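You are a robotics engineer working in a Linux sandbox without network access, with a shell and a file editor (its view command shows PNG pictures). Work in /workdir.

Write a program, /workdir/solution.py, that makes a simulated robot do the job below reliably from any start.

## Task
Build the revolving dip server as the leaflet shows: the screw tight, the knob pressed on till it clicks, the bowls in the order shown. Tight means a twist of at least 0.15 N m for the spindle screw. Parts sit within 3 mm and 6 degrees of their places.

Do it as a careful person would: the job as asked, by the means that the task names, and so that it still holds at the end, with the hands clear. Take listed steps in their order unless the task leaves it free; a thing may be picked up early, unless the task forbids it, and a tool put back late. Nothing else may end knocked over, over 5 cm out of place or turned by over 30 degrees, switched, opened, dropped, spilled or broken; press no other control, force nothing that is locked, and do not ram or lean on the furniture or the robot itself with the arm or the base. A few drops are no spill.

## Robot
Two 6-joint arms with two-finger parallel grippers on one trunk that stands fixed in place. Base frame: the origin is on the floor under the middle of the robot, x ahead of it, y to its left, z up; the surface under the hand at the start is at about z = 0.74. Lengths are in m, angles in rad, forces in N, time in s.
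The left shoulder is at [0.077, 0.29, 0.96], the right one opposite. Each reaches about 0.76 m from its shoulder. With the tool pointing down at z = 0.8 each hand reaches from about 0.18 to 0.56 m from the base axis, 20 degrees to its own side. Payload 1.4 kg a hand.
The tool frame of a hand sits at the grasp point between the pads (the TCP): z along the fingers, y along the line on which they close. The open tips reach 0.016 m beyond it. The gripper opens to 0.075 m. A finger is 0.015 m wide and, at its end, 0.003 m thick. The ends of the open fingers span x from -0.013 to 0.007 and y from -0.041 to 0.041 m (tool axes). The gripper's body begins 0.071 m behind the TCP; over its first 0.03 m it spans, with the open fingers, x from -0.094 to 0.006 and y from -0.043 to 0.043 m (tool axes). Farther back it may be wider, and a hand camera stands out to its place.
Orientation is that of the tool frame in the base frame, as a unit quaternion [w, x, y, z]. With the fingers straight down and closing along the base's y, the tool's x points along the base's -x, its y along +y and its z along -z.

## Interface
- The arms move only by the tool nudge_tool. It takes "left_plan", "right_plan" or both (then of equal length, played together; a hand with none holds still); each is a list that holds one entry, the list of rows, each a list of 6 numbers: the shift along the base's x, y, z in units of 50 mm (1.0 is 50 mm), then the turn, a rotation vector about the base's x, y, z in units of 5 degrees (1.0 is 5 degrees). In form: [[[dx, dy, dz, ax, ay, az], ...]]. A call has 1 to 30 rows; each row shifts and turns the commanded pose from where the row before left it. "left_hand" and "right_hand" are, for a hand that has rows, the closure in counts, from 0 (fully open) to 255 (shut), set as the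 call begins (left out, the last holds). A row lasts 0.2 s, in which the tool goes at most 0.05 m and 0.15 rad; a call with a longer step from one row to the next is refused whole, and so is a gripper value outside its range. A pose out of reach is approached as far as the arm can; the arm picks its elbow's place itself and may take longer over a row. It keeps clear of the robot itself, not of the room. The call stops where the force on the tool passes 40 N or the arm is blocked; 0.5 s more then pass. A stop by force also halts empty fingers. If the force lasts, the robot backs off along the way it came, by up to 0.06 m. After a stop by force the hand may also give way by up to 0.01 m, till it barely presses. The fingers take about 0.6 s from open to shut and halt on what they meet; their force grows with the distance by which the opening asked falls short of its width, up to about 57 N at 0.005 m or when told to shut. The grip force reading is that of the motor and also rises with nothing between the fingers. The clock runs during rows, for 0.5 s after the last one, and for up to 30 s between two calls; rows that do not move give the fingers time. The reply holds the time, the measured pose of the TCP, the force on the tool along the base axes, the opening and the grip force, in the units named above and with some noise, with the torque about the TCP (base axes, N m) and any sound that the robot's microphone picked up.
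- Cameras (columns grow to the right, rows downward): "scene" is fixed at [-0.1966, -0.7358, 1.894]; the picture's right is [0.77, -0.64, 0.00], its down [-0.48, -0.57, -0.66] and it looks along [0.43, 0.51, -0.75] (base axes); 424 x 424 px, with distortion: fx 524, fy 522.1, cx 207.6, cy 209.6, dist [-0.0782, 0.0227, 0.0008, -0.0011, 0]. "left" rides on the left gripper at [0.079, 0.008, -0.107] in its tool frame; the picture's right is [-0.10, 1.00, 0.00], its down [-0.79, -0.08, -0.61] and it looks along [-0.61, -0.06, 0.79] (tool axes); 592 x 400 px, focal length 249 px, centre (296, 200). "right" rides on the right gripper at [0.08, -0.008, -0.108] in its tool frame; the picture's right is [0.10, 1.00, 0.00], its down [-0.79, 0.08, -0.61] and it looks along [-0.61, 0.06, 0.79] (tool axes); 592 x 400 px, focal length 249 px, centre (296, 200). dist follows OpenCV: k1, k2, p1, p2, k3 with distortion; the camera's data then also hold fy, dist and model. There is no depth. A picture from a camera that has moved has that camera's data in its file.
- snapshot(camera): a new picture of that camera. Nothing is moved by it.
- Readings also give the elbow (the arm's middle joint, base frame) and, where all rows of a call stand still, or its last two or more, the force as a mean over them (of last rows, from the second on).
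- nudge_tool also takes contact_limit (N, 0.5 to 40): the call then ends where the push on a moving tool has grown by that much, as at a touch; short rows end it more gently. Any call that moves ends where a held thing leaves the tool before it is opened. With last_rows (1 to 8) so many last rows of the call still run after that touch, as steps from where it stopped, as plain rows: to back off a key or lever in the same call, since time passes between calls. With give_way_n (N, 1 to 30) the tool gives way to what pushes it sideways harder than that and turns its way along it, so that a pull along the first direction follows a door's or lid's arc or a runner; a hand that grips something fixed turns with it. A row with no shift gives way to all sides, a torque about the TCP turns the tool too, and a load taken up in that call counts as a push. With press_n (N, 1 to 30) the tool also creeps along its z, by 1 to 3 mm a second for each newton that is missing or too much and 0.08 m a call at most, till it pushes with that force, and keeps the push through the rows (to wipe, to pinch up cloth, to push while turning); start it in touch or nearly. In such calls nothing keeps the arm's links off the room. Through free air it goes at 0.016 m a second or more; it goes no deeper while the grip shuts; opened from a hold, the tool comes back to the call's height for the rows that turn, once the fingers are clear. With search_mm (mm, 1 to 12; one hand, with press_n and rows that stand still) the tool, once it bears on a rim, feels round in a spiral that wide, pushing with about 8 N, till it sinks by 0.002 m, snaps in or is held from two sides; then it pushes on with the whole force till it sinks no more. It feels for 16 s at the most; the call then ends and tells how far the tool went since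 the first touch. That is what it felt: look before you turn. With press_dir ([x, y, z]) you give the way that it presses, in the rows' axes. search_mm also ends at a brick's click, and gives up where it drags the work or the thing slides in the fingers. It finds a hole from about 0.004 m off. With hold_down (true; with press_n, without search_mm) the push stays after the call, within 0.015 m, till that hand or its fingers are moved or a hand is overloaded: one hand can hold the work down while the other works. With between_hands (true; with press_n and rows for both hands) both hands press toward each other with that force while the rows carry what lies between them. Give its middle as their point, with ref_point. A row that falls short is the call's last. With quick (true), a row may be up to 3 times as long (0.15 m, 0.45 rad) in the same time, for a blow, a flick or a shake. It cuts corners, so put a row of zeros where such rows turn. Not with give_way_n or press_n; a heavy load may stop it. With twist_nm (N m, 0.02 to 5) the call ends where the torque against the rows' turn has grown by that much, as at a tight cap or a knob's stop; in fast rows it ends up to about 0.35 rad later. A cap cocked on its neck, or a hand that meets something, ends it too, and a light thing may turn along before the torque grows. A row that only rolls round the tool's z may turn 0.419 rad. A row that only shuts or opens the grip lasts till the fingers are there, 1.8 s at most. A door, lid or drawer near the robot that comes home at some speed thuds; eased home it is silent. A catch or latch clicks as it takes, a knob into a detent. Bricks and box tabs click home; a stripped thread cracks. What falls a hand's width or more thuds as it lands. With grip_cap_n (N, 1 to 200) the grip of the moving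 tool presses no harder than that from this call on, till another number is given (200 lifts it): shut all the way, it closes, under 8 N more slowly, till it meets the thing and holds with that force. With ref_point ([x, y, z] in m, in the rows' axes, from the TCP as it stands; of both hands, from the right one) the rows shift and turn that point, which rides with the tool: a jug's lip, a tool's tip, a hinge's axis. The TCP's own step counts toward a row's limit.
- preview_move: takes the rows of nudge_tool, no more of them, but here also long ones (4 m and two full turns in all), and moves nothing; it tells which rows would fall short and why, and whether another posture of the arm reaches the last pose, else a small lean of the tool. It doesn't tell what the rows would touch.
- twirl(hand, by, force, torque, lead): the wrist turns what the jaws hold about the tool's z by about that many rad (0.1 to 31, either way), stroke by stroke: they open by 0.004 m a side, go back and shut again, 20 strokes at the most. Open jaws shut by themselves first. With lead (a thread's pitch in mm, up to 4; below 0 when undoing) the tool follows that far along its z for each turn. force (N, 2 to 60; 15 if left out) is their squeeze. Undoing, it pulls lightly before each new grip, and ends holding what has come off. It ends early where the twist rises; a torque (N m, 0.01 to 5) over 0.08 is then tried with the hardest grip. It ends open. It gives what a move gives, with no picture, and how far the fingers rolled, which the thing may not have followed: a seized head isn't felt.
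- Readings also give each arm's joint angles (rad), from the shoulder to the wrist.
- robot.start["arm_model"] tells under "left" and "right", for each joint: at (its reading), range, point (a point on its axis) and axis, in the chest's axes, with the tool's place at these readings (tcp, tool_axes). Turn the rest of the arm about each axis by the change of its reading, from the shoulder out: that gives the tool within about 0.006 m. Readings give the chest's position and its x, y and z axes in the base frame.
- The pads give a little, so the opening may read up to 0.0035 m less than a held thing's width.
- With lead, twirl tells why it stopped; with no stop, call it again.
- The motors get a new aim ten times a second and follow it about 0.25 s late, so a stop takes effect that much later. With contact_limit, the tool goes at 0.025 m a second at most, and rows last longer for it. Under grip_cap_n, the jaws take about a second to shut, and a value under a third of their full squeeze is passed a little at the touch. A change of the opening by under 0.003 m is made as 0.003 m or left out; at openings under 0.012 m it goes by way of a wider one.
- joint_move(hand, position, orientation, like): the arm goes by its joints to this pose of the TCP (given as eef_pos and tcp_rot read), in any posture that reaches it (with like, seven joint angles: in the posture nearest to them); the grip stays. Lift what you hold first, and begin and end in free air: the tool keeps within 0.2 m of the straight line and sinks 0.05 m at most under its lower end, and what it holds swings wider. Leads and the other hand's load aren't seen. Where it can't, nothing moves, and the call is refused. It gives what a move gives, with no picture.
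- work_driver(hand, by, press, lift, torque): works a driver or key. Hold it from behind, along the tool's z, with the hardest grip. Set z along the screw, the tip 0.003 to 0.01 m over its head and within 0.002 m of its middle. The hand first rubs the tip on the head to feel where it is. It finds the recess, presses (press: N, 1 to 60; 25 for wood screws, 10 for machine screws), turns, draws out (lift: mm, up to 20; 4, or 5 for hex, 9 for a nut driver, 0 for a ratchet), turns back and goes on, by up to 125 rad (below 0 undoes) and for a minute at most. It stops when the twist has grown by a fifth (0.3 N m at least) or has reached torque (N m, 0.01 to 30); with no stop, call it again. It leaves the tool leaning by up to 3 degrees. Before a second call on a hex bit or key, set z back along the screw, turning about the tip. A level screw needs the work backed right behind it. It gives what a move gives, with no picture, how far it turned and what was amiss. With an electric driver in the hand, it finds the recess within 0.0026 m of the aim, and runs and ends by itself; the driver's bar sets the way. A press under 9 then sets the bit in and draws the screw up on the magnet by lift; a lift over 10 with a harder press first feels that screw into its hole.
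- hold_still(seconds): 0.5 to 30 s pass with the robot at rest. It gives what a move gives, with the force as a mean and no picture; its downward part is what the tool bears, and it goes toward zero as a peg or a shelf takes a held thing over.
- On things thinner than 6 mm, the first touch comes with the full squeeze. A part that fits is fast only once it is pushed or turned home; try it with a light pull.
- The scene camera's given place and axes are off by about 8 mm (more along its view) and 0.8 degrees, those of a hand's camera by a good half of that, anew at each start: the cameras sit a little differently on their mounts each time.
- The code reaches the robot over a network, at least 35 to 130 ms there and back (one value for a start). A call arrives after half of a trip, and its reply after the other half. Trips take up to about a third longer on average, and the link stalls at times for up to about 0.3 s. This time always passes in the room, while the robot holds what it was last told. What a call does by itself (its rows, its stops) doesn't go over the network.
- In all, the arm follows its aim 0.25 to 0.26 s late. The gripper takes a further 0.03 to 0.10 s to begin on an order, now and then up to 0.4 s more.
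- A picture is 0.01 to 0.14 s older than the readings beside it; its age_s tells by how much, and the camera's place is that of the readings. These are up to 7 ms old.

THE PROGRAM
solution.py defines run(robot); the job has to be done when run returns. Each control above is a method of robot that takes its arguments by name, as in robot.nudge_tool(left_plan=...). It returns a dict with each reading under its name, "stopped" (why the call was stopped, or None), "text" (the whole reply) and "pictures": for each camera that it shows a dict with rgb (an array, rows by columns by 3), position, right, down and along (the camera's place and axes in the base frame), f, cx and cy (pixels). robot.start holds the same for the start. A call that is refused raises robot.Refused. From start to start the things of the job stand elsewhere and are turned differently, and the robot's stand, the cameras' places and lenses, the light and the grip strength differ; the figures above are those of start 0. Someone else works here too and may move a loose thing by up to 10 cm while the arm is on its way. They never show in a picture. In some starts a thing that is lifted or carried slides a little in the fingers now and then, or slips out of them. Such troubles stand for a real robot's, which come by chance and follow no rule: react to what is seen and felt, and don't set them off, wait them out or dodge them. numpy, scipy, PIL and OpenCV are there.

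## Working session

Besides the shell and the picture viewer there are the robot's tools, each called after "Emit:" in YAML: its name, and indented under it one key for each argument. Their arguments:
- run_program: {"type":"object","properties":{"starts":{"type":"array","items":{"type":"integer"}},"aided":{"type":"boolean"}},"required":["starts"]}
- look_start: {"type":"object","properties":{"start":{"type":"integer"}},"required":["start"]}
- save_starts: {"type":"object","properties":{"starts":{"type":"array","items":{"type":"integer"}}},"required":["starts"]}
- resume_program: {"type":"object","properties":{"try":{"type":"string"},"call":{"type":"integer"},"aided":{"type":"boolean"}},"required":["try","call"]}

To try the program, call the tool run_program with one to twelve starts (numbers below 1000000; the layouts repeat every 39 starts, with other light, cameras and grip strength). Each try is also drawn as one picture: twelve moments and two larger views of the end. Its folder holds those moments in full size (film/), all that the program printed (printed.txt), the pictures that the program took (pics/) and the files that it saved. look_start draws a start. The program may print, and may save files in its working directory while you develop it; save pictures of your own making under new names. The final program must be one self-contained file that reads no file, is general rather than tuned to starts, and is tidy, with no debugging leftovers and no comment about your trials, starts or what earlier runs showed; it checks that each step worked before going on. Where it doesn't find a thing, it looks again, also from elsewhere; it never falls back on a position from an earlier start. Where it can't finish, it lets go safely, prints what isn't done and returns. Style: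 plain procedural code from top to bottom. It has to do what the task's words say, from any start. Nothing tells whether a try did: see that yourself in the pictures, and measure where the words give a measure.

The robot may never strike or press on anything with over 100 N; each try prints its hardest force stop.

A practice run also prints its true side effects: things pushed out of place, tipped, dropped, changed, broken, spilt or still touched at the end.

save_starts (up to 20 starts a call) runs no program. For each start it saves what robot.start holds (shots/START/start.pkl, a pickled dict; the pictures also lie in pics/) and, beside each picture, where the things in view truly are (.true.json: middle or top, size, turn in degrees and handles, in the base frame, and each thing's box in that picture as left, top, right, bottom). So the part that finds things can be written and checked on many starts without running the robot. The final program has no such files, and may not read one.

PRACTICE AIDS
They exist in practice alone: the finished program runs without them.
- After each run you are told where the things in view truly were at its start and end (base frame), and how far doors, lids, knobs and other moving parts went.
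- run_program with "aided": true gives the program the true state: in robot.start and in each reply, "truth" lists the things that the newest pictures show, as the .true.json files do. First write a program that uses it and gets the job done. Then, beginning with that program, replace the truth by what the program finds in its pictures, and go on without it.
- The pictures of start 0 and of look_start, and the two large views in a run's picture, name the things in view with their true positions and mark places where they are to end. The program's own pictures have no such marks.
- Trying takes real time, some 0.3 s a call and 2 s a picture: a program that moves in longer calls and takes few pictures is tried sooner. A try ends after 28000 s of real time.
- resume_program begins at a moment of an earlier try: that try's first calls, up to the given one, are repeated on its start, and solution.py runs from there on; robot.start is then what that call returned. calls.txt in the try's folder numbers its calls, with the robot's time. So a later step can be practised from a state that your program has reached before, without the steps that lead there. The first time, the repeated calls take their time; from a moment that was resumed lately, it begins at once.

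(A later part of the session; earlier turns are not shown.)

```bash
cd /workdir && cat src/e_find.py
```

```text
# ---------------------------------------------------------------- finding the parts

def turned(bodies, rings=(), polarity=0):
    """A shape from measures in mm; its rings are centred: (radius, height, polarity, behind)."""
    return Bag(bodies=[[(r / 1000, z / 1000) for r, z in body] for body in bodies], polarity=polarity,
               rings=[(0, 0, r / 1000, z / 1000, sign, behind) for r, z, sign, behind in rings])


RECESSES = [0.080 * heading(-k * 0.4 * np.pi) for k in range(5)]
TOP_FACE = 0.0135
TOP = turned([], [(115, 1000 * TOP_FACE, 0, False), (23.9, 17.7, 0, False), (11.2, 31, 1, False)])
TOP.rings += [(p[0], p[1], 0.0214, TOP_FACE, 0, False) for p in RECESSES]

# tiers: radius and height of the cylinders that hold a part.
# rests: the ways it can lie, as the lean of its axis in degrees and the height of its foot's middle.
# width, grip, force: the jaws' gap on it, where on its axis they take it (upright, lying), and how hard.
# seat, entry: height of its foot over the base's when it is fitted, and how far it goes in.
# topple: the slant in degrees from which it falls back on its foot.
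KINDS = {
    "glide": Bag(count=6, colour="white", tiers=[(0.0109, 0.021)], rests=[(0, 0), (90, 0.0109)],
                 width=0.0218, grip=(0.0145, 0.0083), force=25, seat=0.0135, entry=0.0075, topple=30,
                 shape=turned([[(10.9, 0), (10.9, 16.6)]], [(5.4, 17.05, 1, False)])),
    "bush": Bag(count=1, colour="brass", tiers=[(0.0108, 0.046)], rests=[(0, 0), (90, 0.0108)],
                width=0.0216, grip=(0.0335, 0.036), force=30, seat=0.021, entry=0.043, topple=10,
                shape=turned([[(10.8, 0), (10.8, 45.8)]], [(7.05, 45.8, 1, False), (7.05, 0, 1, False)])),
    "top": Bag(count=1, tiers=[(0.115, TOP_FACE), (0.024, 0.018), (0.018, 0.0325)],
               width=0.036, grip=(0.027,), force=200, seat=0.035, entry=0.0325, topple=0, shape=TOP),
    "washer": Bag(count=1, colour="white", tiers=[(0.0148, 0.009)], rests=[(0, 0.006), (0, 0)],
                  width=0.0292, grip=(0.009,), force=25, seat=0.065, entry=0.0025, topple=0,
                  shape=turned([[(14.6, 8.9), (14.6, 9)]], [(4, 9, 1, False)])),
    "screw": Bag(count=1, colour="steel", tiers=[(0.0064, 0.026)], rests=[(0, 0), (79, 0.0029)],
                 width=0.0124, grip=(0.025, 0.022), force=25, seat=0.063, entry=0.011, topple=-1,
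                 shape=turned([[(6.2, 18.2), (6.2, 26)], [(1.5, 0), (3.45, 1.5), (3.45, 18.2)]], polarity=1)),
    "knob": Bag(count=1, colour="brown", tiers=[(0.024, 0.0425)], rests=[(0, 0)],
                width=0.0476, grip=(0.0235,), force=200, seat=0.054, entry=0.028, topple=0,
                shape=turned([[(23.8, 0), (23.8, 31), (20.5, 36), (14, 40), (4, 42.5)]], polarity=1)),
    "bowl": Bag(count=5, colour="wood", tiers=[(0.027, 0.030)], rests=[(0, 0)],
                width=0.053, grip=(0.0215,), force=20, seat=0.0415, entry=0.007, topple=0,
                shape=turned([[(19.4, 0), (23.4, 8), (26.3, 19), (26.6, 30)]], [(23.5, 30, 1, False)])),
}
for spec in KINDS.values():
    spec.radius, spec.height = spec.tiers[0][0], spec.tiers[-1][1]
    spec.hull = np.vstack([circle(r, z, 24) for r, height in spec.tiers for z in (0, height)])

# the bowls' woods in the leaflet's order, clockwise from above, with their pinkness and warmth
WOODS = {"padauk": (0.245, 0.325), "oak": (-0.005, 0.31), "purpleheart": (0.245, 0.095),
         "cherry": (0.097, 0.305), "walnut": (0.10, 0.188)}


def hues(view):
    """Pinkness, warmth and brightness of each pixel, as logarithms."""
    red, green, blue = np.moveaxis(np.log(cv2.GaussianBlur(view.rgb.astype(np.float32), (0, 0), 0.9) + 4), 2, 0)
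    return (red + blue) / 2 - green, (red - blue) / 2, green


def learn_tint(hand, views):
    """Takes the boards' colour in this hand's camera as the measure for all other colours."""
    found = []
    for view in views:
        pink, warm, light = hues(view)
        board = (pink < -0.03) & (pink > -0.16) & (abs(warm - 0.02) < 0.1) & (light > 4.5) & (view.hidden == 0)
        found.append(np.c_[pink[board], warm[board]])
    W.arm[hand].tint = np.median(np.vstack(found), 0)


def colours(view):
    """Masks of the pixels that have each material's colour."""
    if not hasattr(view, "masks"):
        pink, warm, light = hues(view)
        pink, warm = pink - W.arm[view.hand].tint[0], warm - W.arm[view.hand].tint[1]
        board = (abs(warm) < 0.1) & (abs(pink + 0.02) < 0.048)
        table = (abs(warm - 0.2) < 0.1) & (abs(pink - 0.002) < 0.047)
        red, green, blue = np.moveaxis(cv2.blur(view.rgb, (3, 3)).astype(int), 2, 0)
        glare = np.maximum(red, green) > 228
        table |= glare & (red > green + 2) & (blue < red - 30) & (blue > 130)
        ground = ((board | table) & (view.hidden == 0) & (light > 4.0)).astype(np.float32)
        light = light - (cv2.blur(light * ground, (71, 71)) + 0.05) / (cv2.blur(ground, (71, 71)) + 0.01)
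        brass = (pink < -0.11) & (warm > 0.25)
        masks = dict(board=board & (light > -0.8) & ~glare, table=table & (light > -0.8), glare=glare,
                     bare=(board | table) & (light > -0.8), brass=brass, blue=warm < -0.22,
                     white=(abs(warm) < 0.11) & (pink > 0.028) & (light > -0.65) & ~table,
                     steel=(abs(warm) < 0.11) & ((light < -0.45) | (pink > 0.03)),
                     brown=(abs(pink - 0.115) < 0.07) & (abs(warm - 0.19) < 0.11),
                     wood=((pink > 0.05) & (warm > 0.07) | (warm > 0.29) | (light < -1.2)) & (pink > -0.14) & ~table)
        view.masks = {name: mask.astype(np.float32) for name, mask in masks.items()}
    return view.masks


def layer(view, name, z):
    """A colour mask laid out on the table's grid at a height, and where the camera sees that grid."""
    grid = np.stack(np.broadcast_arrays(GRID_X[:, None], GRID_Y[None, :], z), -1)
    uv = project(view, grid)
    seen = visible(view, uv) & (np.linalg.norm(grid - view.eye[0], axis=2) < 1.9 * (view.eye[0][2] - z))
    return sample(colours(view)[name], uv) * seen, seen


def resting(kind, middle, ground, rest, yaw):
    """Pose of a part that rests on the ground with its middle over a point."""
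    R = rz(yaw) @ ry(rest[0] * DEG)
    return at_height(middle - R[:, 2] * KINDS[kind].height / 2, ground + rest[1]), R


def middle_of(part):
    return part.p + part.R[:, 2] * KINDS[part.kind].height / 2


def lies(part):
    return part.R[2, 2] < 0.7


def sunk_shape(kind):
    """The shape of a part without what its seat hides."""
    spec = KINDS[kind]
    return Bag(**vars(spec.shape), sunk=spec.entry + 0.0005 if kind in ("glide", "screw", "bowl") else -1)


def loose_shape(kind, pose):
    """A screw stands upright only in a hole."""
    return sunk_shape(kind) if kind == "screw" and pose[1][2, 2] > 0.7 else KINDS[kind].shape


def colour_match(view, kind, pose, shifts):
    """For each shift of a part, how well its colour fills its outline and ends there."""
    points, normal, _ = outline(view, Bag(**{**vars(loose_shape(kind, pose)), "rings": []}), pose)
    if len(points) < 10:
        return np.zeros(len(shifts))
    mask = colours(view)[KINDS[kind].colour]
    uv = project(view, points + shifts[:, None])
    step = normal * (0.5 + 0.002 * view.f / ((pose[0] - view.eye[0]) @ view.eye[1][:, 2]))
    inside = uv - step * max(1, KINDS[kind].radius / 0.01)
    return ((sample(mask, inside) - sample(mask, uv + step)) * visible(view, uv)).mean(1)


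def settle(view, kind, poses, span):
    """The best fit of a part near any of some poses; its merit tells how sure that is."""
    shape, shifts = loose_shape(kind, poses[0]), lattice(span, max(0.001, span / 5))
    match = np.array([colour_match(view, kind, pose, shifts) + 2 * edge_match(view, shape, pose, shifts) for pose in poses])
    i, j = np.unravel_index(match.argmax(), match.shape)
    found = fit(view, shape, (poses[i][0] + shifts[j], poses[i][1]), [0.003, 0.003, 0.001, 0.01, 0.01, 0.15], (3, 2, 1.5))
    found.kind, found.view = kind, view
    found.merit = (found.score + colour_match(view, kind, (found.p, found.R), np.zeros((1, 3)))[0]) / 2
    return found


def peaks(values, least, gap):
    """Places on the table's grid where values are highest within a gap."""
    places, values = [], values.copy()
    while values.max() > least and len(places) < 14:
        i, j = np.unravel_index(values.argmax(), values.shape)
        places.append(np.array([GRID_X[i], GRID_Y[j], 0.0]))
        cv2.circle(values, (int(j), int(i)), int(gap / CELL), 0, -1)
    return places


def identify(view, kind, spot, span):
    """The part of a kind that a picture shows near a point, in the rest that fits best."""
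    spec, trials, heights = KINDS[kind], [], support()
    for rest in spec.rests:
        ground = float(cell(heights, spot + circle(0 if rest[0] else 0.7 * spec.radius, 0, 8)).max())
        middle = on_plane(view, project(view, spot), ground + rest[1] + np.cos(rest[0] * DEG) * spec.height / 2)
        yaws = np.arange(0, 360 if kind == "screw" else 180, 20) * DEG if rest[0] else [0]
        trials.append(settle(view, kind, [resting(kind, middle, ground, rest, a) for a in yaws], span))
    return max(trials, key=lambda found: found.merit)


def detect(view, kind, region):
    """All likely parts of a kind that a picture shows within a region of the table's grid."""
    spec = KINDS[kind]
    level = np.maximum(support(), MAT) + (0.005 if kind == "screw" else spec.height / 2)
    mask, radius = layer(view, spec.colour, level)[0], spec.radius / CELL
    blobs = average(mask, disc(radius)) - 0.7 * average(mask, disc(2.2 * radius + 2, 1.6 * radius + 1))
    return [identify(view, kind, at_height(spot, cell(level, spot)), 0.004 + spec.height / 5)
            for spot in peaks(blobs * region, 0.3, 1.7 * spec.radius + 0.004)]


def share(views, name, z):
    """In what share of the pictures each cell of the table's grid has a colour."""
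    masks, seen = zip(*[layer(view, name, z) for view in views])
    return sum(masks) / np.maximum(sum(seen), 1)


def map_table(views):
    """Maps the two boards, the bare patches and the blue key."""
    area = (abs(GRID_X[:, None] - W.middle[0]) < 0.32) & (abs(GRID_Y - W.middle[1]) < 0.62)
    board = share(views, "board", MAT) / (1.05 - share(views, "glare", MAT))
    W.ground = np.full(board.shape, TABLE, np.float32)
    for side in (-1, 1):
        cells = grown(grown((board > 0.6) & area & (side * (GRID_Y - W.middle[1]) > 0), -0.0075), 0.0075)
        count, labels, stats, _ = cv2.connectedComponentsWithStats(cells.astype(np.uint8))
        if count > 1:
            largest = labels == 1 + stats[1:, 4].argmax()
            touching = np.unique(labels[cells & grown(grown(largest, 0.06), 0.06)])
            corners = cv2.boxPoints(cv2.minAreaRect(cv2.findNonZero(np.isin(labels, touching).astype(np.uint8))))
            cv2.fillConvexPoly(W.ground, np.round(corners).astype(np.int32), MAT)
    W.bare = np.where(W.ground > TABLE + 0.001, board > 0.4, share(views, "bare", TABLE) > 0.45) & area
    W.key = grown(grown((share(views, "blue", 0.837) > 0.5) & area, -0.004), 0.008)
    W.region = grown(grown(grown(W.bare, -0.005), 0.045), -0.03) | (W.ground > TABLE + 0.001)


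def in_sight(view, part):
    middle = middle_of(part)
    return (visible(view, project(view, middle + circle(KINDS[part.kind].radius, 0, 6))).all()
            and norm(middle - view.eye[0]) < 1.9 * (view.eye[0][2] - middle[2]))


def gather(kind, views, region, gap):
    """Likely parts of a kind; each has the merit that all pictures of its place give it, less the worst."""
    found = [f for view in views for f in detect(view, kind, region) if f.merit > 0.5 and f.count >= 12]
    tried, parts = [], []
    for f in sorted(found, key=lambda f: -f.merit * min(f.count, 30)):
        if not cell(region, middle_of(f)) or any(apart(middle_of(f), middle_of(g)) < gap and lies(f) == lies(g) for g in tried):
            continue
        tried.append(f)
        seen = [f] + [settle(view, kind, [(f.p, f.R)], 0.6 * gap) for view in views if view is not f.view and in_sight(view, f)]
        merits = sorted([g.merit for g in seen] + [0.5] * (len(seen) == 1), reverse=True)
        best = max(seen, key=lambda g: g.merit ** 3 * g.count)
        parts.append(Bag(kind=kind, wood=None, p=best.p, R=best.R, merit=np.mean(merits[:max(2, len(merits) - 1)]),
                         seen=[g for g in seen if g.merit > 0.5]))
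    return parts


def take_stock(views, gap, sought=None):
    """The loose parts; where two claim the same place, the surer one has it. The sought kind may lie on the server."""
    wanted = {kind: spec.count - sum(seat.kind == kind for seat in W.fitted) for kind, spec in KINDS.items()}
    server = near(W.base, 0.115 if is_fitted("top") else 0.1)
    face = server.copy()
    for part in fitted_parts():
        if part.kind != "top" and not (part.kind == "glide" and is_fitted("top")):
            face &= ~near(part.p, KINDS[part.kind].radius + 0.004)
    found = [part for kind in KINDS if wanted[kind] and kind != "top"
             for part in gather(kind, views, np.where(server, face & (kind == sought), W.region), gap)]
    parts = []
    for part in sorted(found, key=lambda part: 0.15 * sum(apart(p, middle_of(part)) < 0.02 for _, p, _ in W.barred) - part.merit):
        room = all(apart(middle_of(part), middle_of(other))
                   > (0.8 if other.kind == part.kind else 1.05) * (KINDS[part.kind].radius + KINDS[other.kind].radius)
                   for other in parts)
        if room and part.merit > 0.5 and sum(other.kind == part.kind for other in parts) < wanted[part.kind]:
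            parts.append(part)
        elif room: note('  spare', part.kind, '%.2f' % part.merit, part.p.round(3), lies(part))  #D
    return parts + (find_top(views) if wanted["top"] else [])


def name_woods(bowls):
    """Gives each loose bowl the wood, of those not yet fitted, that its colour suits."""
    names, tones = [name for name in WOODS if not any(seat.wood == name for seat in W.fitted)], []
    for bowl in bowls:
        pixels = []
        for found in bowl.seen:
            uv = project(found.view, found.p + np.vstack([circle(r, 0.03) for r in (0.008, 0.015, 0.022)]))
            values = sample(np.dstack(hues(found.view)), uv)[visible(found.view, uv)]
            pixels += [v[:2] - W.arm[found.view.hand].tint for v in values if v[2] >= np.median(values[:, 2])]
        tones.append(np.median(pixels, 0))
    misfit = np.array([[norm(tone - WOODS[name]) ** 2 for name in names] for tone in tones]).reshape(-1, len(names) or 1)
    for i, j in zip(*linear_sum_assignment(misfit)):
        bowls[i].wood = names[j]
        note('wood', names[j], tones[i], bowls[i].p)  #D


def note_landmarks(parts):
    """Upright parts that several pictures show tie those pictures together."""
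    for part in parts:
        if part.kind in ("glide", "bowl") and not lies(part):
            seen, height = [f for f in part.seen if f.merit > 0.68 and f.count > 20], 0.8 * KINDS[part.kind].height
            rays = [(f.view, f.view.eye[1].T @ (f.p + height * UP - f.view.eye[0]), part.p[2] + height) for f in seen]
            W.landmarks += [rays] * (len(rays) > 1)


def fit_top(view, p, span):
    """Full pose of the round top as this picture has it, or None."""
    rim = Bag(bodies=[], rings=TOP.rings[:3], polarity=0)
    shifts = lattice(span, 0.002)
    p = p + shifts[edge_match(view, rim, (p, np.eye(3)), shifts).argmax()]
    shifts, yaws = lattice(0.004, 0.002), np.arange(0, 72, 2) * DEG
    match = np.array([edge_match(view, TOP, (p, rz(a)), shifts) for a in yaws])
    i, j = np.unravel_index(match.argmax(), match.shape)
    found = fit(view, TOP, (p + shifts[j], rz(yaws[i])), [0.006, 0.006, 0.004, 0.02, 0.02, 0.05])
    return found if found.score > 0.42 and found.count > 70 else None


def find_top(views):
    """The top, as a list of one part or none: a pale disc on a board."""
    pale = share(views, "table", MAT + TOP_FACE)
    match = average(pale, disc(44)) - 0.6 * average(pale, disc(52, 48))
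    for spot in peaks(match * grown(W.ground > TABLE + 0.001, 0.02), 0.35, 0.05)[:3]:
        fits = [found for found in (fit_top(view, at_height(spot, MAT), 0.024) for view in views) if found]
        if fits:
            best = max(fits, key=lambda found: found.count * found.score)
            return [Bag(kind="top", wood=None, p=at_height(best.p, MAT), R=best.R)]
    return []
```

```bash
cd /workdir && cat src/f_plan.py
```

```text
# ---------------------------------------------------------------- the server and what stands in the way

def seat_for(kind, offset=(0, 0), wood=None):
    return Bag(kind=kind, wood=wood, offset=(offset[0], offset[1], KINDS[kind].seat))


def place_of(seat):
    return W.base + rz(W.base_yaw) @ seat.offset


def is_fitted(kind, offset=(0, 0)):
    return any(seat.kind == kind and apart(seat.offset, offset) < 0.01 for seat in W.fitted)


def fitted_parts():
    return [Bag(kind=seat.kind, p=place_of(seat), R=np.eye(3)) for seat in W.fitted]


def server_shape():
    """The edges that the server shows as far as it is built."""
    if is_fitted("top"):
        rings = [ring for ring in TOP.rings if not is_fitted("bowl", ring[:2]) and ring[2] > 0.012 * is_fitted("washer")]
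        bodies = [[(r, z + seat.offset[2], *seat.offset[:2]) for r, z in KINDS[seat.kind].shape.bodies[0]]
                  for seat in W.fitted if seat.kind in ("knob", "bowl")]
        rings = [(x, y, radius, z + KINDS["top"].seat, sign, True) for x, y, radius, z, sign, _ in rings]
        return Bag(bodies=bodies, rings=rings, polarity=0, sunk=KINDS["top"].seat + TOP_FACE - 0.0005)
    rings = [(*ring[:2], 0.0109, 0.0301, -1, False) if is_fitted("glide", ring[:2]) else ring for ring in BASE_POCKETS.rings]
    rings.append((0, 0, 0.00705, 0.0668, 1, False) if is_fitted("bush") else BASE.rings[-1])
    return Bag(bodies=BASE.bodies, rings=rings, polarity=1)


def in_hand(hand, tool):
    """The part that a hand holds, as it stands at a pose of the tool."""
    held = W.arm[hand].held
    return Bag(kind=held.kind, wood=held.wood, p=tool[0] + tool[1] @ held.p, R=tool[1] @ held.R)


def behind(view, parts):
    """The view with all that some parts cover left out."""
    cover = np.zeros_like(view.hidden)
    for part in parts:
        uv = project(view, part.p + KINDS[part.kind].hull @ part.R.T)
        cv2.fillConvexPoly(cover, cv2.convexHull(np.round(np.clip(uv, -2000, 2000)).astype(np.int32)), 1)
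    return Bag(**{**vars(view), "hidden": view.hidden | cv2.dilate(cover, np.ones((5, 5), np.uint8))})


def clear_view(view, part):
    """The view without the knob and the bowls that stand between the camera and a part."""
    return behind(view, [other for other in fitted_parts() if other.kind in ("knob", "bowl")
                         and apart(other.p, view.eye[0]) < apart(part.p, view.eye[0]) - 0.01])


def fit_server(view, span=0.008, swing=6):
    """Full pose of the server as this picture has it, or None; the search goes over a span and a swing in degrees."""
    shape, place = server_shape(), W.base
    view = behind(view, [in_hand(view.hand, view.grip)] if W.arm[view.hand].held else [])
    if span > 0.01:
        rim = Bag(bodies=[], rings=shape.rings[:1], polarity=0) if is_fitted("top") else BASE_RIM
        shifts = lattice(span, 0.002 if span < 0.05 else 0.003)
        place = place + shifts[edge_match(view, rim, (place, np.eye(3)), shifts).argmax()]
    shifts, swings = lattice(0.008, 0.0016), np.arange(-swing, swing + 1, 1.5)
    match = np.array([edge_match(view, shape, (place, rz(W.base_yaw + a * DEG)), shifts) - 0.012 * abs(a) / swing
                      for a in swings]) - 1.5 * np.linalg.norm(shifts, axis=1)
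    i, j = np.unravel_index(match.argmax(), match.shape)
    found = fit(view, shape, (place + shifts[j], rz(W.base_yaw + swings[i] * DEG)), [0.003, 0.003, 0.003, 0.012, 0.012, 0.03])
    note('   server %.2f %d' % (found.score, found.count), ((found.p - W.base) * 1e3).round(1), turn_vector(found.R @ rz(-W.base_yaw)).round(3), (found.spread[:3] * 1e3).round(1))  #D
    if found.score < 0.5 or found.count < (40 if span < 0.01 else 70):
        return None
    W.base, W.base_yaw = at_height(found.p, TABLE), W.base_yaw + turn_vector(found.R @ rz(-W.base_yaw))[2]
    return found


def support():
    """Map of the heights at which a loose part can rest."""
    radius, face = (0.115, KINDS["top"].seat + TOP_FACE) if is_fitted("top") else (0.1, BASE_FACE)
    return np.where(near(W.base, radius), TABLE + face, W.ground)


def relief_of(part):
    """Map of a part's heights."""
    spec = KINDS[part.kind]
    if lies(part):
        cells = sum(near(part.p + s * part.R[:, 2], spec.radius) for s in np.linspace(0.004, spec.height - 0.004, 5))
        return (cells > 0) * (middle_of(part)[2] + spec.radius)
    return np.max([near(part.p, radius) * (part.p[2] + height) for radius, height in spec.tiers], 0)


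def relief(without=None):
    """Map of the heights of all solid things; what is not known counts as tall."""
    if W.ground is None:
        return np.full((len(GRID_X), len(GRID_Y)), 0.85)
    unknown = ~grown(W.region, 0.02) & (GRID_X[:, None] > W.middle[0] + 0.16)
    heights = np.maximum(np.maximum(support(), 0.847 * (W.key | unknown)), near(W.base, 0.007) * (TABLE + SPINDLE_TOP))
    for part in fitted_parts() + W.loose:
        if part is not without:
            heights = np.maximum(heights, relief_of(part))
    return heights


# ---------------------------------------------------------------- choosing hand and attitude

TILT_STEP = 5 * DEG
TILTS, YAWS = np.arange(-7, 14) * TILT_STEP, np.arange(24) * 15 * DEG
PLAY = 0.014  # how much wider than a part the jaws open


def pad(R):
    """The point between the fingertips, in tool axes, that meets a part's axis; the lowest corner is 5.5 mm under it."""
    up = R[2]
    x, corner = 0.0005 - 0.004 * up[0], 0.0058 if up[0] < 0 else -0.0048
    return np.array([x, 0, 0.0158]) + up * (0.0055 - (x - corner) * up[0])


def weigh_obstacles(without=None):
    """Readies the maps against which attitudes are judged, each with the cost of reaching into it."""
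    solid = relief(without)
    rough = np.maximum(solid, 0.76 * (W.clutter & ~(near(middle_of(without), 0.02) if without else False)))
    solid = solid - 0.004 * (solid < MAT + 0.001)  # a fingertip may come to rest on a board's edge
    W.obstacles = [(spread(solid, 0.0025), np.inf), (spread(rough, 0.0025), 15), (spread(rough, 0.0075), 5),
                   (spread(rough, 0.0125), 1.5)]
    W.costs = {}


def stance_cost(hand, point, width, yaw, tilt):
    """How awkward it is to have the fingertips at a point in this attitude."""
    veer, R = wrap(yaw - bearing(hand, point)), attitude(yaw, tilt)
    if abs(veer) > 106 * DEG:
        return np.inf
    p = point - R @ pad(R)
    body = p + hand_points(width + PLAY) @ R.T
    crowding = sum(cost for heights, cost in W.obstacles if (cell(heights, body) > body[:, 2]).any())
    room = min(slack(hand, p, R), slack(hand, p + 0.035 * UP, R)) if crowding < np.inf else -1
    if room < 0 or body[:, 0].min() < 0.09:
        return np.inf
    sight = np.linspace(p + R @ CAMERA + 0.02 * UP, point + 0.01 * UP, 16)[:-2]
    failures = sum(side == hand and apart(place, point) < 0.02 and (axes * R).sum() > 2.85 for side, place, axes in W.barred)
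    stretch = max(0, 1.25 - true_angles(hand, p + 0.02 * UP, R)[2])
    return ((tilt / (20 * DEG)) ** 2 + (veer / (70 * DEG)) ** 2 + (stretch / 0.2) ** 2 + (max(0, 0.12 - room) / 0.05) ** 2
            + (max(0, 0.18 - body[:, 0].min()) / 0.025) ** 2 + crowding + 12 * failures
            + 6 * (cell(W.obstacles[0][0], sight) > sight[:, 2]).any())


def stances(hand, point, width, yaws=YAWS):
    """For each of the tilts, the least cost of a stance at a point and the yaw that has it."""
    keys = [(hand, tuple(point.round(4)), width, round(yaw / DEG) % 360) for yaw in yaws]
    for key, yaw in zip(keys, yaws):
        if key not in W.costs:
            W.costs[key] = [stance_cost(hand, point, width, yaw, tilt) for tilt in TILTS]
    table = np.array([W.costs[key] for key in keys])
    return table.min(0), np.asarray(yaws)[table.argmin(0)]


def flipped(part):
    return Bag(**{**vars(part), "p": part.p + part.R[:, 2] * KINDS[part.kind].height, "R": part.R @ rx(np.pi)})


def grasps(part):
    """The ways to take a part: where along its axis, with what gap and yaws, and the steps of tilt that set it upright.

    A lying part can also be taken by its two ends, but only to lay it down elsewhere.
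    """
    spec = KINDS[part.kind]
    if not lies(part):
        return [Bag(part=part, along=spec.grip[0], width=spec.width, yaws=YAWS, steps=0)]
    ways = [Bag(part=part, along=spec.height / 2, width=spec.height, yaws=[lean_of(part.R)[1] + yaw], steps=None)
            for yaw in (np.pi / 2, -np.pi / 2)]
    for end in [part] + [flipped(part)] * (part.kind == "bush"):
        lean, toward = lean_of(end.R)
        ways += [Bag(part=end, along=spec.grip[1], width=spec.width, yaws=[toward + yaw], steps=sign * round(lean / TILT_STEP))
                 for yaw, sign in ((0, 1), (np.pi, -1))]
    return ways


def grasp_point(part, grasp):
    return part.p + part.R[:, 2] * grasp.along + 0.001 * UP * (grasp.steps is None)


def free_spots(part):
    """Bare places near the server with room to put a part down."""
    spec = KINDS[part.kind]
    free = W.bare & (relief(part) < W.ground + 0.001) & (spread(W.ground, 0.003) == spread(W.ground, -0.003))
    room = elbow_room(free) - max(spec.radius, 0.8 * spec.height * lies(part))
    reach = np.min([abs(np.hypot(GRID_X[:, None] - shoulder(hand)[0], GRID_Y - shoulder(hand)[1]) - 0.38) for hand in SIDE], 0)
    worth = 1 + np.minimum(room, 0.04) - 0.1 * np.hypot(GRID_X[:, None] - W.base[0], GRID_Y - W.base[1])
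    worth *= (room > 0.012) & (reach < 0.15) & (GRID_X[:, None] > 0.26)
    return [at_height(spot, cell(W.ground, spot)) for spot in peaks(worth, 0, 0.06)]


def plan(part, seat, spots=(), relay=True):
    """The first move of the cheapest way from a part to its seat: straight there, or by way of one of the spots."""
    spec, best, goals = KINDS[part.kind], Bag(cost=np.inf), []
    for spot in spots:
        if spec.topple >= 0:
            goal = Bag(kind=part.kind, p=spot, R=np.eye(3))
            goals.append((goal, 6 + plan(goal, seat).cost))
        for yaw in YAWS if relay and lies(part) else []:
            R = rz(yaw) @ ry(spec.rests[1][0] * DEG)
            goal = Bag(kind=part.kind, p=at_height(spot - spec.grip[1] * R[:, 2], spot[2] + spec.rests[1][1]), R=R)
            goals.append((goal, 6 + min(plan(goal, seat, [spot], False).cost, 90)))
    for hand, grasp in ((hand, grasp) for hand in SIDE for grasp in grasps(part) if grasp.steps is not None or relay and spots):
        costs, yaws = stances(hand, grasp_point(grasp.part, grasp), grasp.width, grasp.yaws)
        if not np.isfinite(costs).any():
            continue
        options = []
        if grasp.steps is not None:
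            options.append((None, 0, grasp.steps, stances(hand, place_of(seat) + grasp.along * UP, grasp.width)))
        for goal, onward in goals:
            if lies(goal):
                yaw = grasp.yaws[0] + lean_of(goal.R)[1] - lean_of(grasp.part.R)[1]
                options.append((goal, onward + 8 * (grasp.steps is None), 0,
                                stances(hand, grasp_point(goal, grasp), grasp.width, [yaw])))
            elif grasp.steps is not None:
                options += [(goal, onward + 8 * (5 * short / max(spec.topple, 1)) ** 2, grasp.steps - short * np.sign(grasp.steps),
                             stances(hand, grasp_point(goal, grasp), grasp.width))
                            for short in range(1 + spec.topple // 5 * lies(part))]
        for goal, extra, steps, (put_costs, put_yaws) in options:
            total = extra + costs + np.r_[costs + np.inf, put_costs, costs + np.inf][len(TILTS) + steps:][:len(TILTS)]
            i = total.argmin()
            if total[i] < best.cost:
                best = Bag(cost=total[i], hand=hand, grasp=grasp, take=attitude(yaws[i], TILTS[i]), goal=goal,
                           put=attitude(put_yaws[i + steps], TILTS[i + steps]))
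    return best


def best_move(parts, seat):
    """Chooses among parts that would do for a seat, and how to move the chosen one; None if there is no way."""
    moves = []
    for by_spots in (False, True):
        for part in parts if min([move.cost for move in moves] + [np.inf]) > 17 else []:
            weigh_obstacles(part)
            moves.append(Bag(loose=part, **vars(plan(part, seat, free_spots(part) if by_spots else ()))))
    best = min(moves, key=lambda move: move.cost)
    return best if best.cost < np.inf else None
```

```bash
cd /workdir && cat src/g_act.py
```

```text
# ---------------------------------------------------------------- taking a part and putting it in

# where a part is tried next, in mm along and across the camera's view, if it has not gone in
RETRIES = [(0, 0), (0, 0), (1.5, 0), (-1.5, 0), (0, 1.5), (0, -1.5), (3, 0), (-3, 0)]


def find_server(hand):
    """Looks for the server from above, over a wide span; False if it isn't seen."""
    for distance, veer in ((0.28, 0), (0.36, 40), (0.36, -40), (0.24, 0)):
        view = overlook(hand, W.base + 0.03 * UP, distance, veer * DEG + (0.5 * SIDE[hand] if holds(hand, "top") else 0))
        found = view and fit_server(view)
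        if view and (found and found.score > 0.7 or fit_server(view, 0.12, 180) or found):
            return True
    return False


def forget(part):
    W.loose = [other for other in W.loose if other is not part]


def holds(hand, kind):
    return bool(W.arm[hand].held) and W.arm[hand].held.kind == kind


def refind(view, part):
    """A closer fit of a loose part, the same way round as before, or None if it isn't there."""
    if part.kind == "top":
        return fit_top(view, part.p, 0.012)
    found = identify(view, part.kind, middle_of(part), 0.011)
    note('   refind %.2f %d' % (found.merit, found.count), ((middle_of(found) - middle_of(part)) * 1e3).round(1), np.degrees(lean_of(found.R)).round())  #D
    if max(found.merit, found.score - 0.25) < 0.55 or found.count < 18:
        return None
    return flipped(found) if part.kind != "screw" and lies(found) and found.R[:, 2] @ part.R[:, 2] < 0 else found


def find_ball(part):
    """Looks along a lying glide and turns its axis, if need be, so that it points to the ball."""
    hand = min(SIDE, key=lambda hand: apart(shoulder(hand), part.p))
    veer = wrap(lean_of(part.R)[1] - bearing(hand, part.p), np.pi)
    for distance, tilt in ((0.19, 15), (0.23, 10), (0.16, 5)):
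        view = overlook(hand, middle_of(part), distance, veer, tilt * DEG)
        found = refind(view, part) if view else None
        if found and lies(found):
            found = flipped(found) if (view.eye[0] - found.p) @ found.R[:, 2] < 0 else found
            light = hues(view)[2]
            ball, face = (sample(light, project(view, found.p + circle(r, z) @ found.R.T))
                          for r, z in ((0.003, 0.018), (0.0085, 0.0166)))
            note('   ball', np.percentile(ball, [10, 50, 90]) - np.median(face))  #D
            found = found if abs(ball - np.median(face)).mean() > 0.2 else flipped(found)
            part.p, part.R, part.ball_seen = found.p, found.R, True
            return True
    return False


def fit_held(view, sunk=False):
    """Corrects from a picture how the part sits in the fingers; False if it can't be made out."""
    held, part = W.arm[view.hand].held, in_hand(view.hand, view.grip)
    shape, view = sunk_shape(held.kind) if sunk else KINDS[held.kind].shape, clear_view(view, part)
    doubt = [0.0012, 0.0012, 0.002] + [0.06 if held.kind in ("bush", "screw", "top") else 0.02] * 3
    shifts = lattice(0.003, 0.001, np.arange(-0.012, 0.0081, 0.001))
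    slid = shifts[(edge_match(view, shape, (part.p, part.R), shifts) - 2 * np.linalg.norm(shifts * [2, 2, 1], axis=1)).argmax()]
    same, other = (fit(view, shape, (part.p + shift, part.R), doubt, (3, 2, 2, 1.5)) for shift in (0, slid))
    found = other if other.score > same.score + 0.12 else same
    note('   held %.2f %d' % (found.score, found.count), ((found.p - part.p) * 1e3).round(1), turn_vector(found.R @ part.R.T).round(3), (found.spread[:3] * 1e3).round(1))  #D
    if found.score < 0.45 or found.count < 15:
        return False
    held.p, held.R = view.grip[1].T @ (found.p - view.grip[0]), view.grip[1].T @ found.R
    return True


def open_jaws(hand, width):
    W.arm[hand].held = None
    send(hand, still(2), width + PLAY)


def shut_jaws(hand, width, force):
    """Closes the fingers; True if they stop on something of this width."""
    for _ in range(2):
        if send(hand, still(3), 0, grip_cap_n=force):
            break
    return -0.005 < opening(hand) - width < 0.003


def descend(hand, p, R, clearance):
    """Brings the tool exactly over a pose, then straight down to it; False if it didn't get there."""
    if approach(hand, p + clearance * UP, R, 0.0012):
        lower(hand, tool_pose(hand)[0][2] - p[2])
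    return norm(tool_pose(hand)[0] - p) < 0.006


def take(move):
    """Grips the part of a move; False if it wasn't as expected, and what is known of it has been corrected."""
    hand, grasp, part, R = move.hand, move.grasp, move.grasp.part, move.take
    spec, point = KINDS[part.kind], grasp_point(part, grasp)
    clearance = relief_of(part).max() - point[2] + 0.01
    hover = point - R @ pad(R) + (clearance + 0.012) * UP
    open_jaws(hand, grasp.width)
    W.barred.append((hand, point, R))
    if not (travel(hand, hover + 0.02 * UP, R) and approach(hand, hover, R, 0.01)):
        return False
    found = refind(look(hand), part)
    truth('refind', part.kind, found)  #D
    if found is None:
        W.stale = True
        return False
    move.loose.p, move.loose.R = found.p, found.R
    swing = wrap(lean_of(found.R)[1] - lean_of(part.R)[1]) if lies(part) else 0.0
    if lies(found) != lies(part) or abs(swing) > 12 * DEG or apart(grasp_point(found, grasp), point) > 0.012:
        W.barred.pop()
        return False
    point, R = grasp_point(move.loose, grasp), rz(swing) @ R
    taken = descend(hand, point - R @ pad(R), R, clearance) and shut_jaws(hand, grasp.width, spec.force)
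    st(hand, 'shut')  #D
    if not taken:
        note('NOT TAKEN', ((tool_pose(hand)[0] + tool_pose(hand)[1] @ pad(R) - point) * 1e3).round(1), opening(hand))  #D
        open_jaws(hand, grasp.width)
        rise(hand, 0.03)
        return False
    W.barred.pop()
    p, R = tool_pose(hand)
    point, axes = R.T @ (point - p), R.T @ found.R
    note('   grasp', ((point - pad(R)) * 1e3).round(1))  #D
    axes = turn(np.cross(axes[:, 2], unit(axes[:, 2] * ([0, 1, 0] if grasp.steps is None else [1, 0, 1])))) @ axes
    forget(move.loose)
    W.bare |= (relief_of(move.loose) > 0) & (part.kind not in ("washer", "screw"))
    W.arm[hand].held = Bag(kind=part.kind, wood=move.loose.wood, p=point * [1, 0, 1] - grasp.along * axes[:, 2], R=axes,
                           width=grasp.width, hull=spec.hull - 0.012 * UP * (part.kind == "top"))
    return True


def let_go(hand):
    """Opens the fingers, and lifts them clear of the part."""
    spec = KINDS[W.arm[hand].held.kind]
    open_jaws(hand, W.arm[hand].held.width)
    rise(hand, spec.height - spec.grip[0] + 0.025)


def put_down(hand, goal, R):
    """Sets the held part on a free spot, where it counts as loose again."""
    held, ground = W.arm[hand].held, float(cell(W.ground, middle_of(goal)))
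    body = (held.p + KINDS[held.kind].hull @ held.R.T) @ R.T
    p = at_height(goal.p - R @ held.p, ground - body[:, 2].min() - 0.001)
    travel(hand, p + 0.04 * UP, R)
    descend(hand, p, R, 0.012)
    part = in_hand(hand, tool_pose(hand))
    let_go(hand)
    W.loose.append(Bag(kind=held.kind, wood=held.wood, p=at_height(part.p, goal.p[2]), R=goal.R, ball_seen=True))


def set_aside(hand):
    """Puts the held part down on the free spot that is easiest to reach."""
    held, tilt = W.arm[hand].held, angles_of(upright(hand, 0))[1]
    weigh_obstacles()
    ways = [(stance_cost(hand, spot + KINDS[held.kind].grip[0] * UP, held.width, yaw, tilt), yaw, tuple(spot))
            for spot in free_spots(Bag(kind=held.kind, R=np.eye(3))) for yaw in YAWS]
    cost, yaw, spot = min(ways, default=(np.inf, 0, None))
    if cost < np.inf:
        put_down(hand, Bag(kind=held.kind, p=np.array(spot), R=np.eye(3)), attitude(yaw, tilt))
    else:
        part = in_hand(hand, tool_pose(hand))
        lower(hand, part.p[2] - cell(support(), part.p))
        let_go(hand)
        W.stale = True


def upright(hand, yaw):
    """The attitude at a yaw in which the held part stands upright."""
    axis = W.arm[hand].held.R[:, 2]
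    return attitude(yaw, np.arctan2(-axis[0], -axis[2]))


def sight_seat(hand, seat, sunk=False):
    """Looks from where the hand is; the seat's place, or None if the server isn't seen."""
    view = look(hand)
    fit_held(view, sunk)
    server = fit_server(view) or fit_server(view, 0.02, 15)
    return server and Bag(p=server.p + server.R @ seat.offset)


def come_to_seat(hand, seat, yaw):
    """Carries the held part to where it sees its seat; the seat's place, or None."""
    spec, arm = KINDS[seat.kind], W.arm[hand]
    stand_off = rz(yaw) @ [-0.04, 0.16 * SIDE[hand], 0.035] if seat.kind == "top" else 0.025 * UP
    for _ in range(3):
        R, before = upright(hand, yaw), place_of(seat)
        p = before + spec.entry * UP - R @ arm.held.p + stand_off
        seen = travel(hand, p + 0.015 * UP, R) and approach(hand, p, R, 0.005) and sight_seat(hand, seat)
        if seen:
            return seen
        if not find_server(hand):
            break
    return None


def insert(hand, seat, yaw):
    """Lowers the held part into its seat, trying round about if it is held up; False if it never went in."""
    spec, held, seen = KINDS[seat.kind], W.arm[hand].held, come_to_seat(hand, seat, yaw)
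    if not seen:
        return False
    goal = seen.p
    if seat.kind == "top":
        R = upright(hand, yaw)
        travel(hand, goal + (spec.entry + 0.035) * UP - R @ held.p, R)
    for along, across in RETRIES:
        for _ in range(3):
            R = upright(hand, yaw)
            aim = goal + rz(yaw) @ [along / 1000, across / 1000, spec.entry + 0.005]
            approach(hand, aim - R @ held.p, R, 0.001)
            seen = sight_seat(hand, seat)
            change, goal = (seen.p - goal, seen.p) if seen else (0, goal)
            part = in_hand(hand, tool_pose(hand))
            truth('hover', seat.kind, part, goal)  #D
            if apart(part.p, aim + change) < 0.0013 and part.R[2, 2] > np.cos(3 * DEG):
                break
        lower(hand, part.p[2] - goal[2] + 0.002)
        st(hand, 'lowered')  #D
        seen = sight_seat(hand, seat, True)
        miss = in_hand(hand, tool_pose(hand)).p - (seen.p if seen else goal)
        truth('lowered', seat.kind, in_hand(hand, tool_pose(hand)), seen.p if seen else goal)  #D
        if miss[2] < max(0.003, min(0.55 * spec.entry, 0.007)) and norm(miss[:2]) < 0.003:
            return True
        sink(hand, miss[2] - spec.entry - 0.012, 0.008)
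    return False


def sits(view, seat):
    """Whether a picture shows a part home in its seat."""
    if seat.kind == "top":
        server = fit_server(view, 0.012, 36)
        return bool(server) and abs(server.p[2] - TABLE) < 0.006 and server.R[2, 2] > np.cos(3 * DEG)
    part = Bag(kind=seat.kind, p=place_of(seat), R=np.eye(3))
    server = fit_server(behind(view, [part])) or fit_server(behind(view, [part]), 0.02, 15)
    if not server:
        return False
    p, view = server.p + server.R @ seat.offset, clear_view(view, part)
    found = fit(view, sunk_shape(seat.kind), (p, server.R), [0.001, 0.001, 0.002, 0.03, 0.03, 0.03], (3, 2, 1.5))
    white = colour_match(view, seat.kind, (found.p, found.R), np.zeros((1, 3)))[0]
    note('   sits %.2f %d %.2f' % (found.score, found.count, white), ((found.p - p) * 1e3).round(1), turn_vector(found.R @ server.R.T).round(3))  #D
    return (found.score > 0.45 and apart(found.p, p) < 0.003 and abs(found.p[2] - p[2]) < 0.004
            and (white > 0.25 or KINDS[seat.kind].colour != "white"))


def check_seats(hand, seats):
    """Looks at the server from above, if need be from several sides, and notes which of some seats have their parts."""
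    doubtful = seats
    W.fitted += [seat for seat in seats if seat not in W.fitted]
    for distance, veer in ((0.24, 0), (0.2, 60), (0.2, -60)):
        view = overlook(hand, W.base + 0.03 * UP, distance, veer * DEG)
        doubtful = [seat for seat in doubtful if not (view and sits(view, seat))]
        if not doubtful:
            return
        if veer == 0 and not (view and fit_server(view)):
            find_server(hand)
    note('EMPTY', [(seat.kind, np.round(seat.offset, 3)) for seat in doubtful])  #D
    W.fitted = [seat for seat in W.fitted if seat not in doubtful]
    W.stale = True
```

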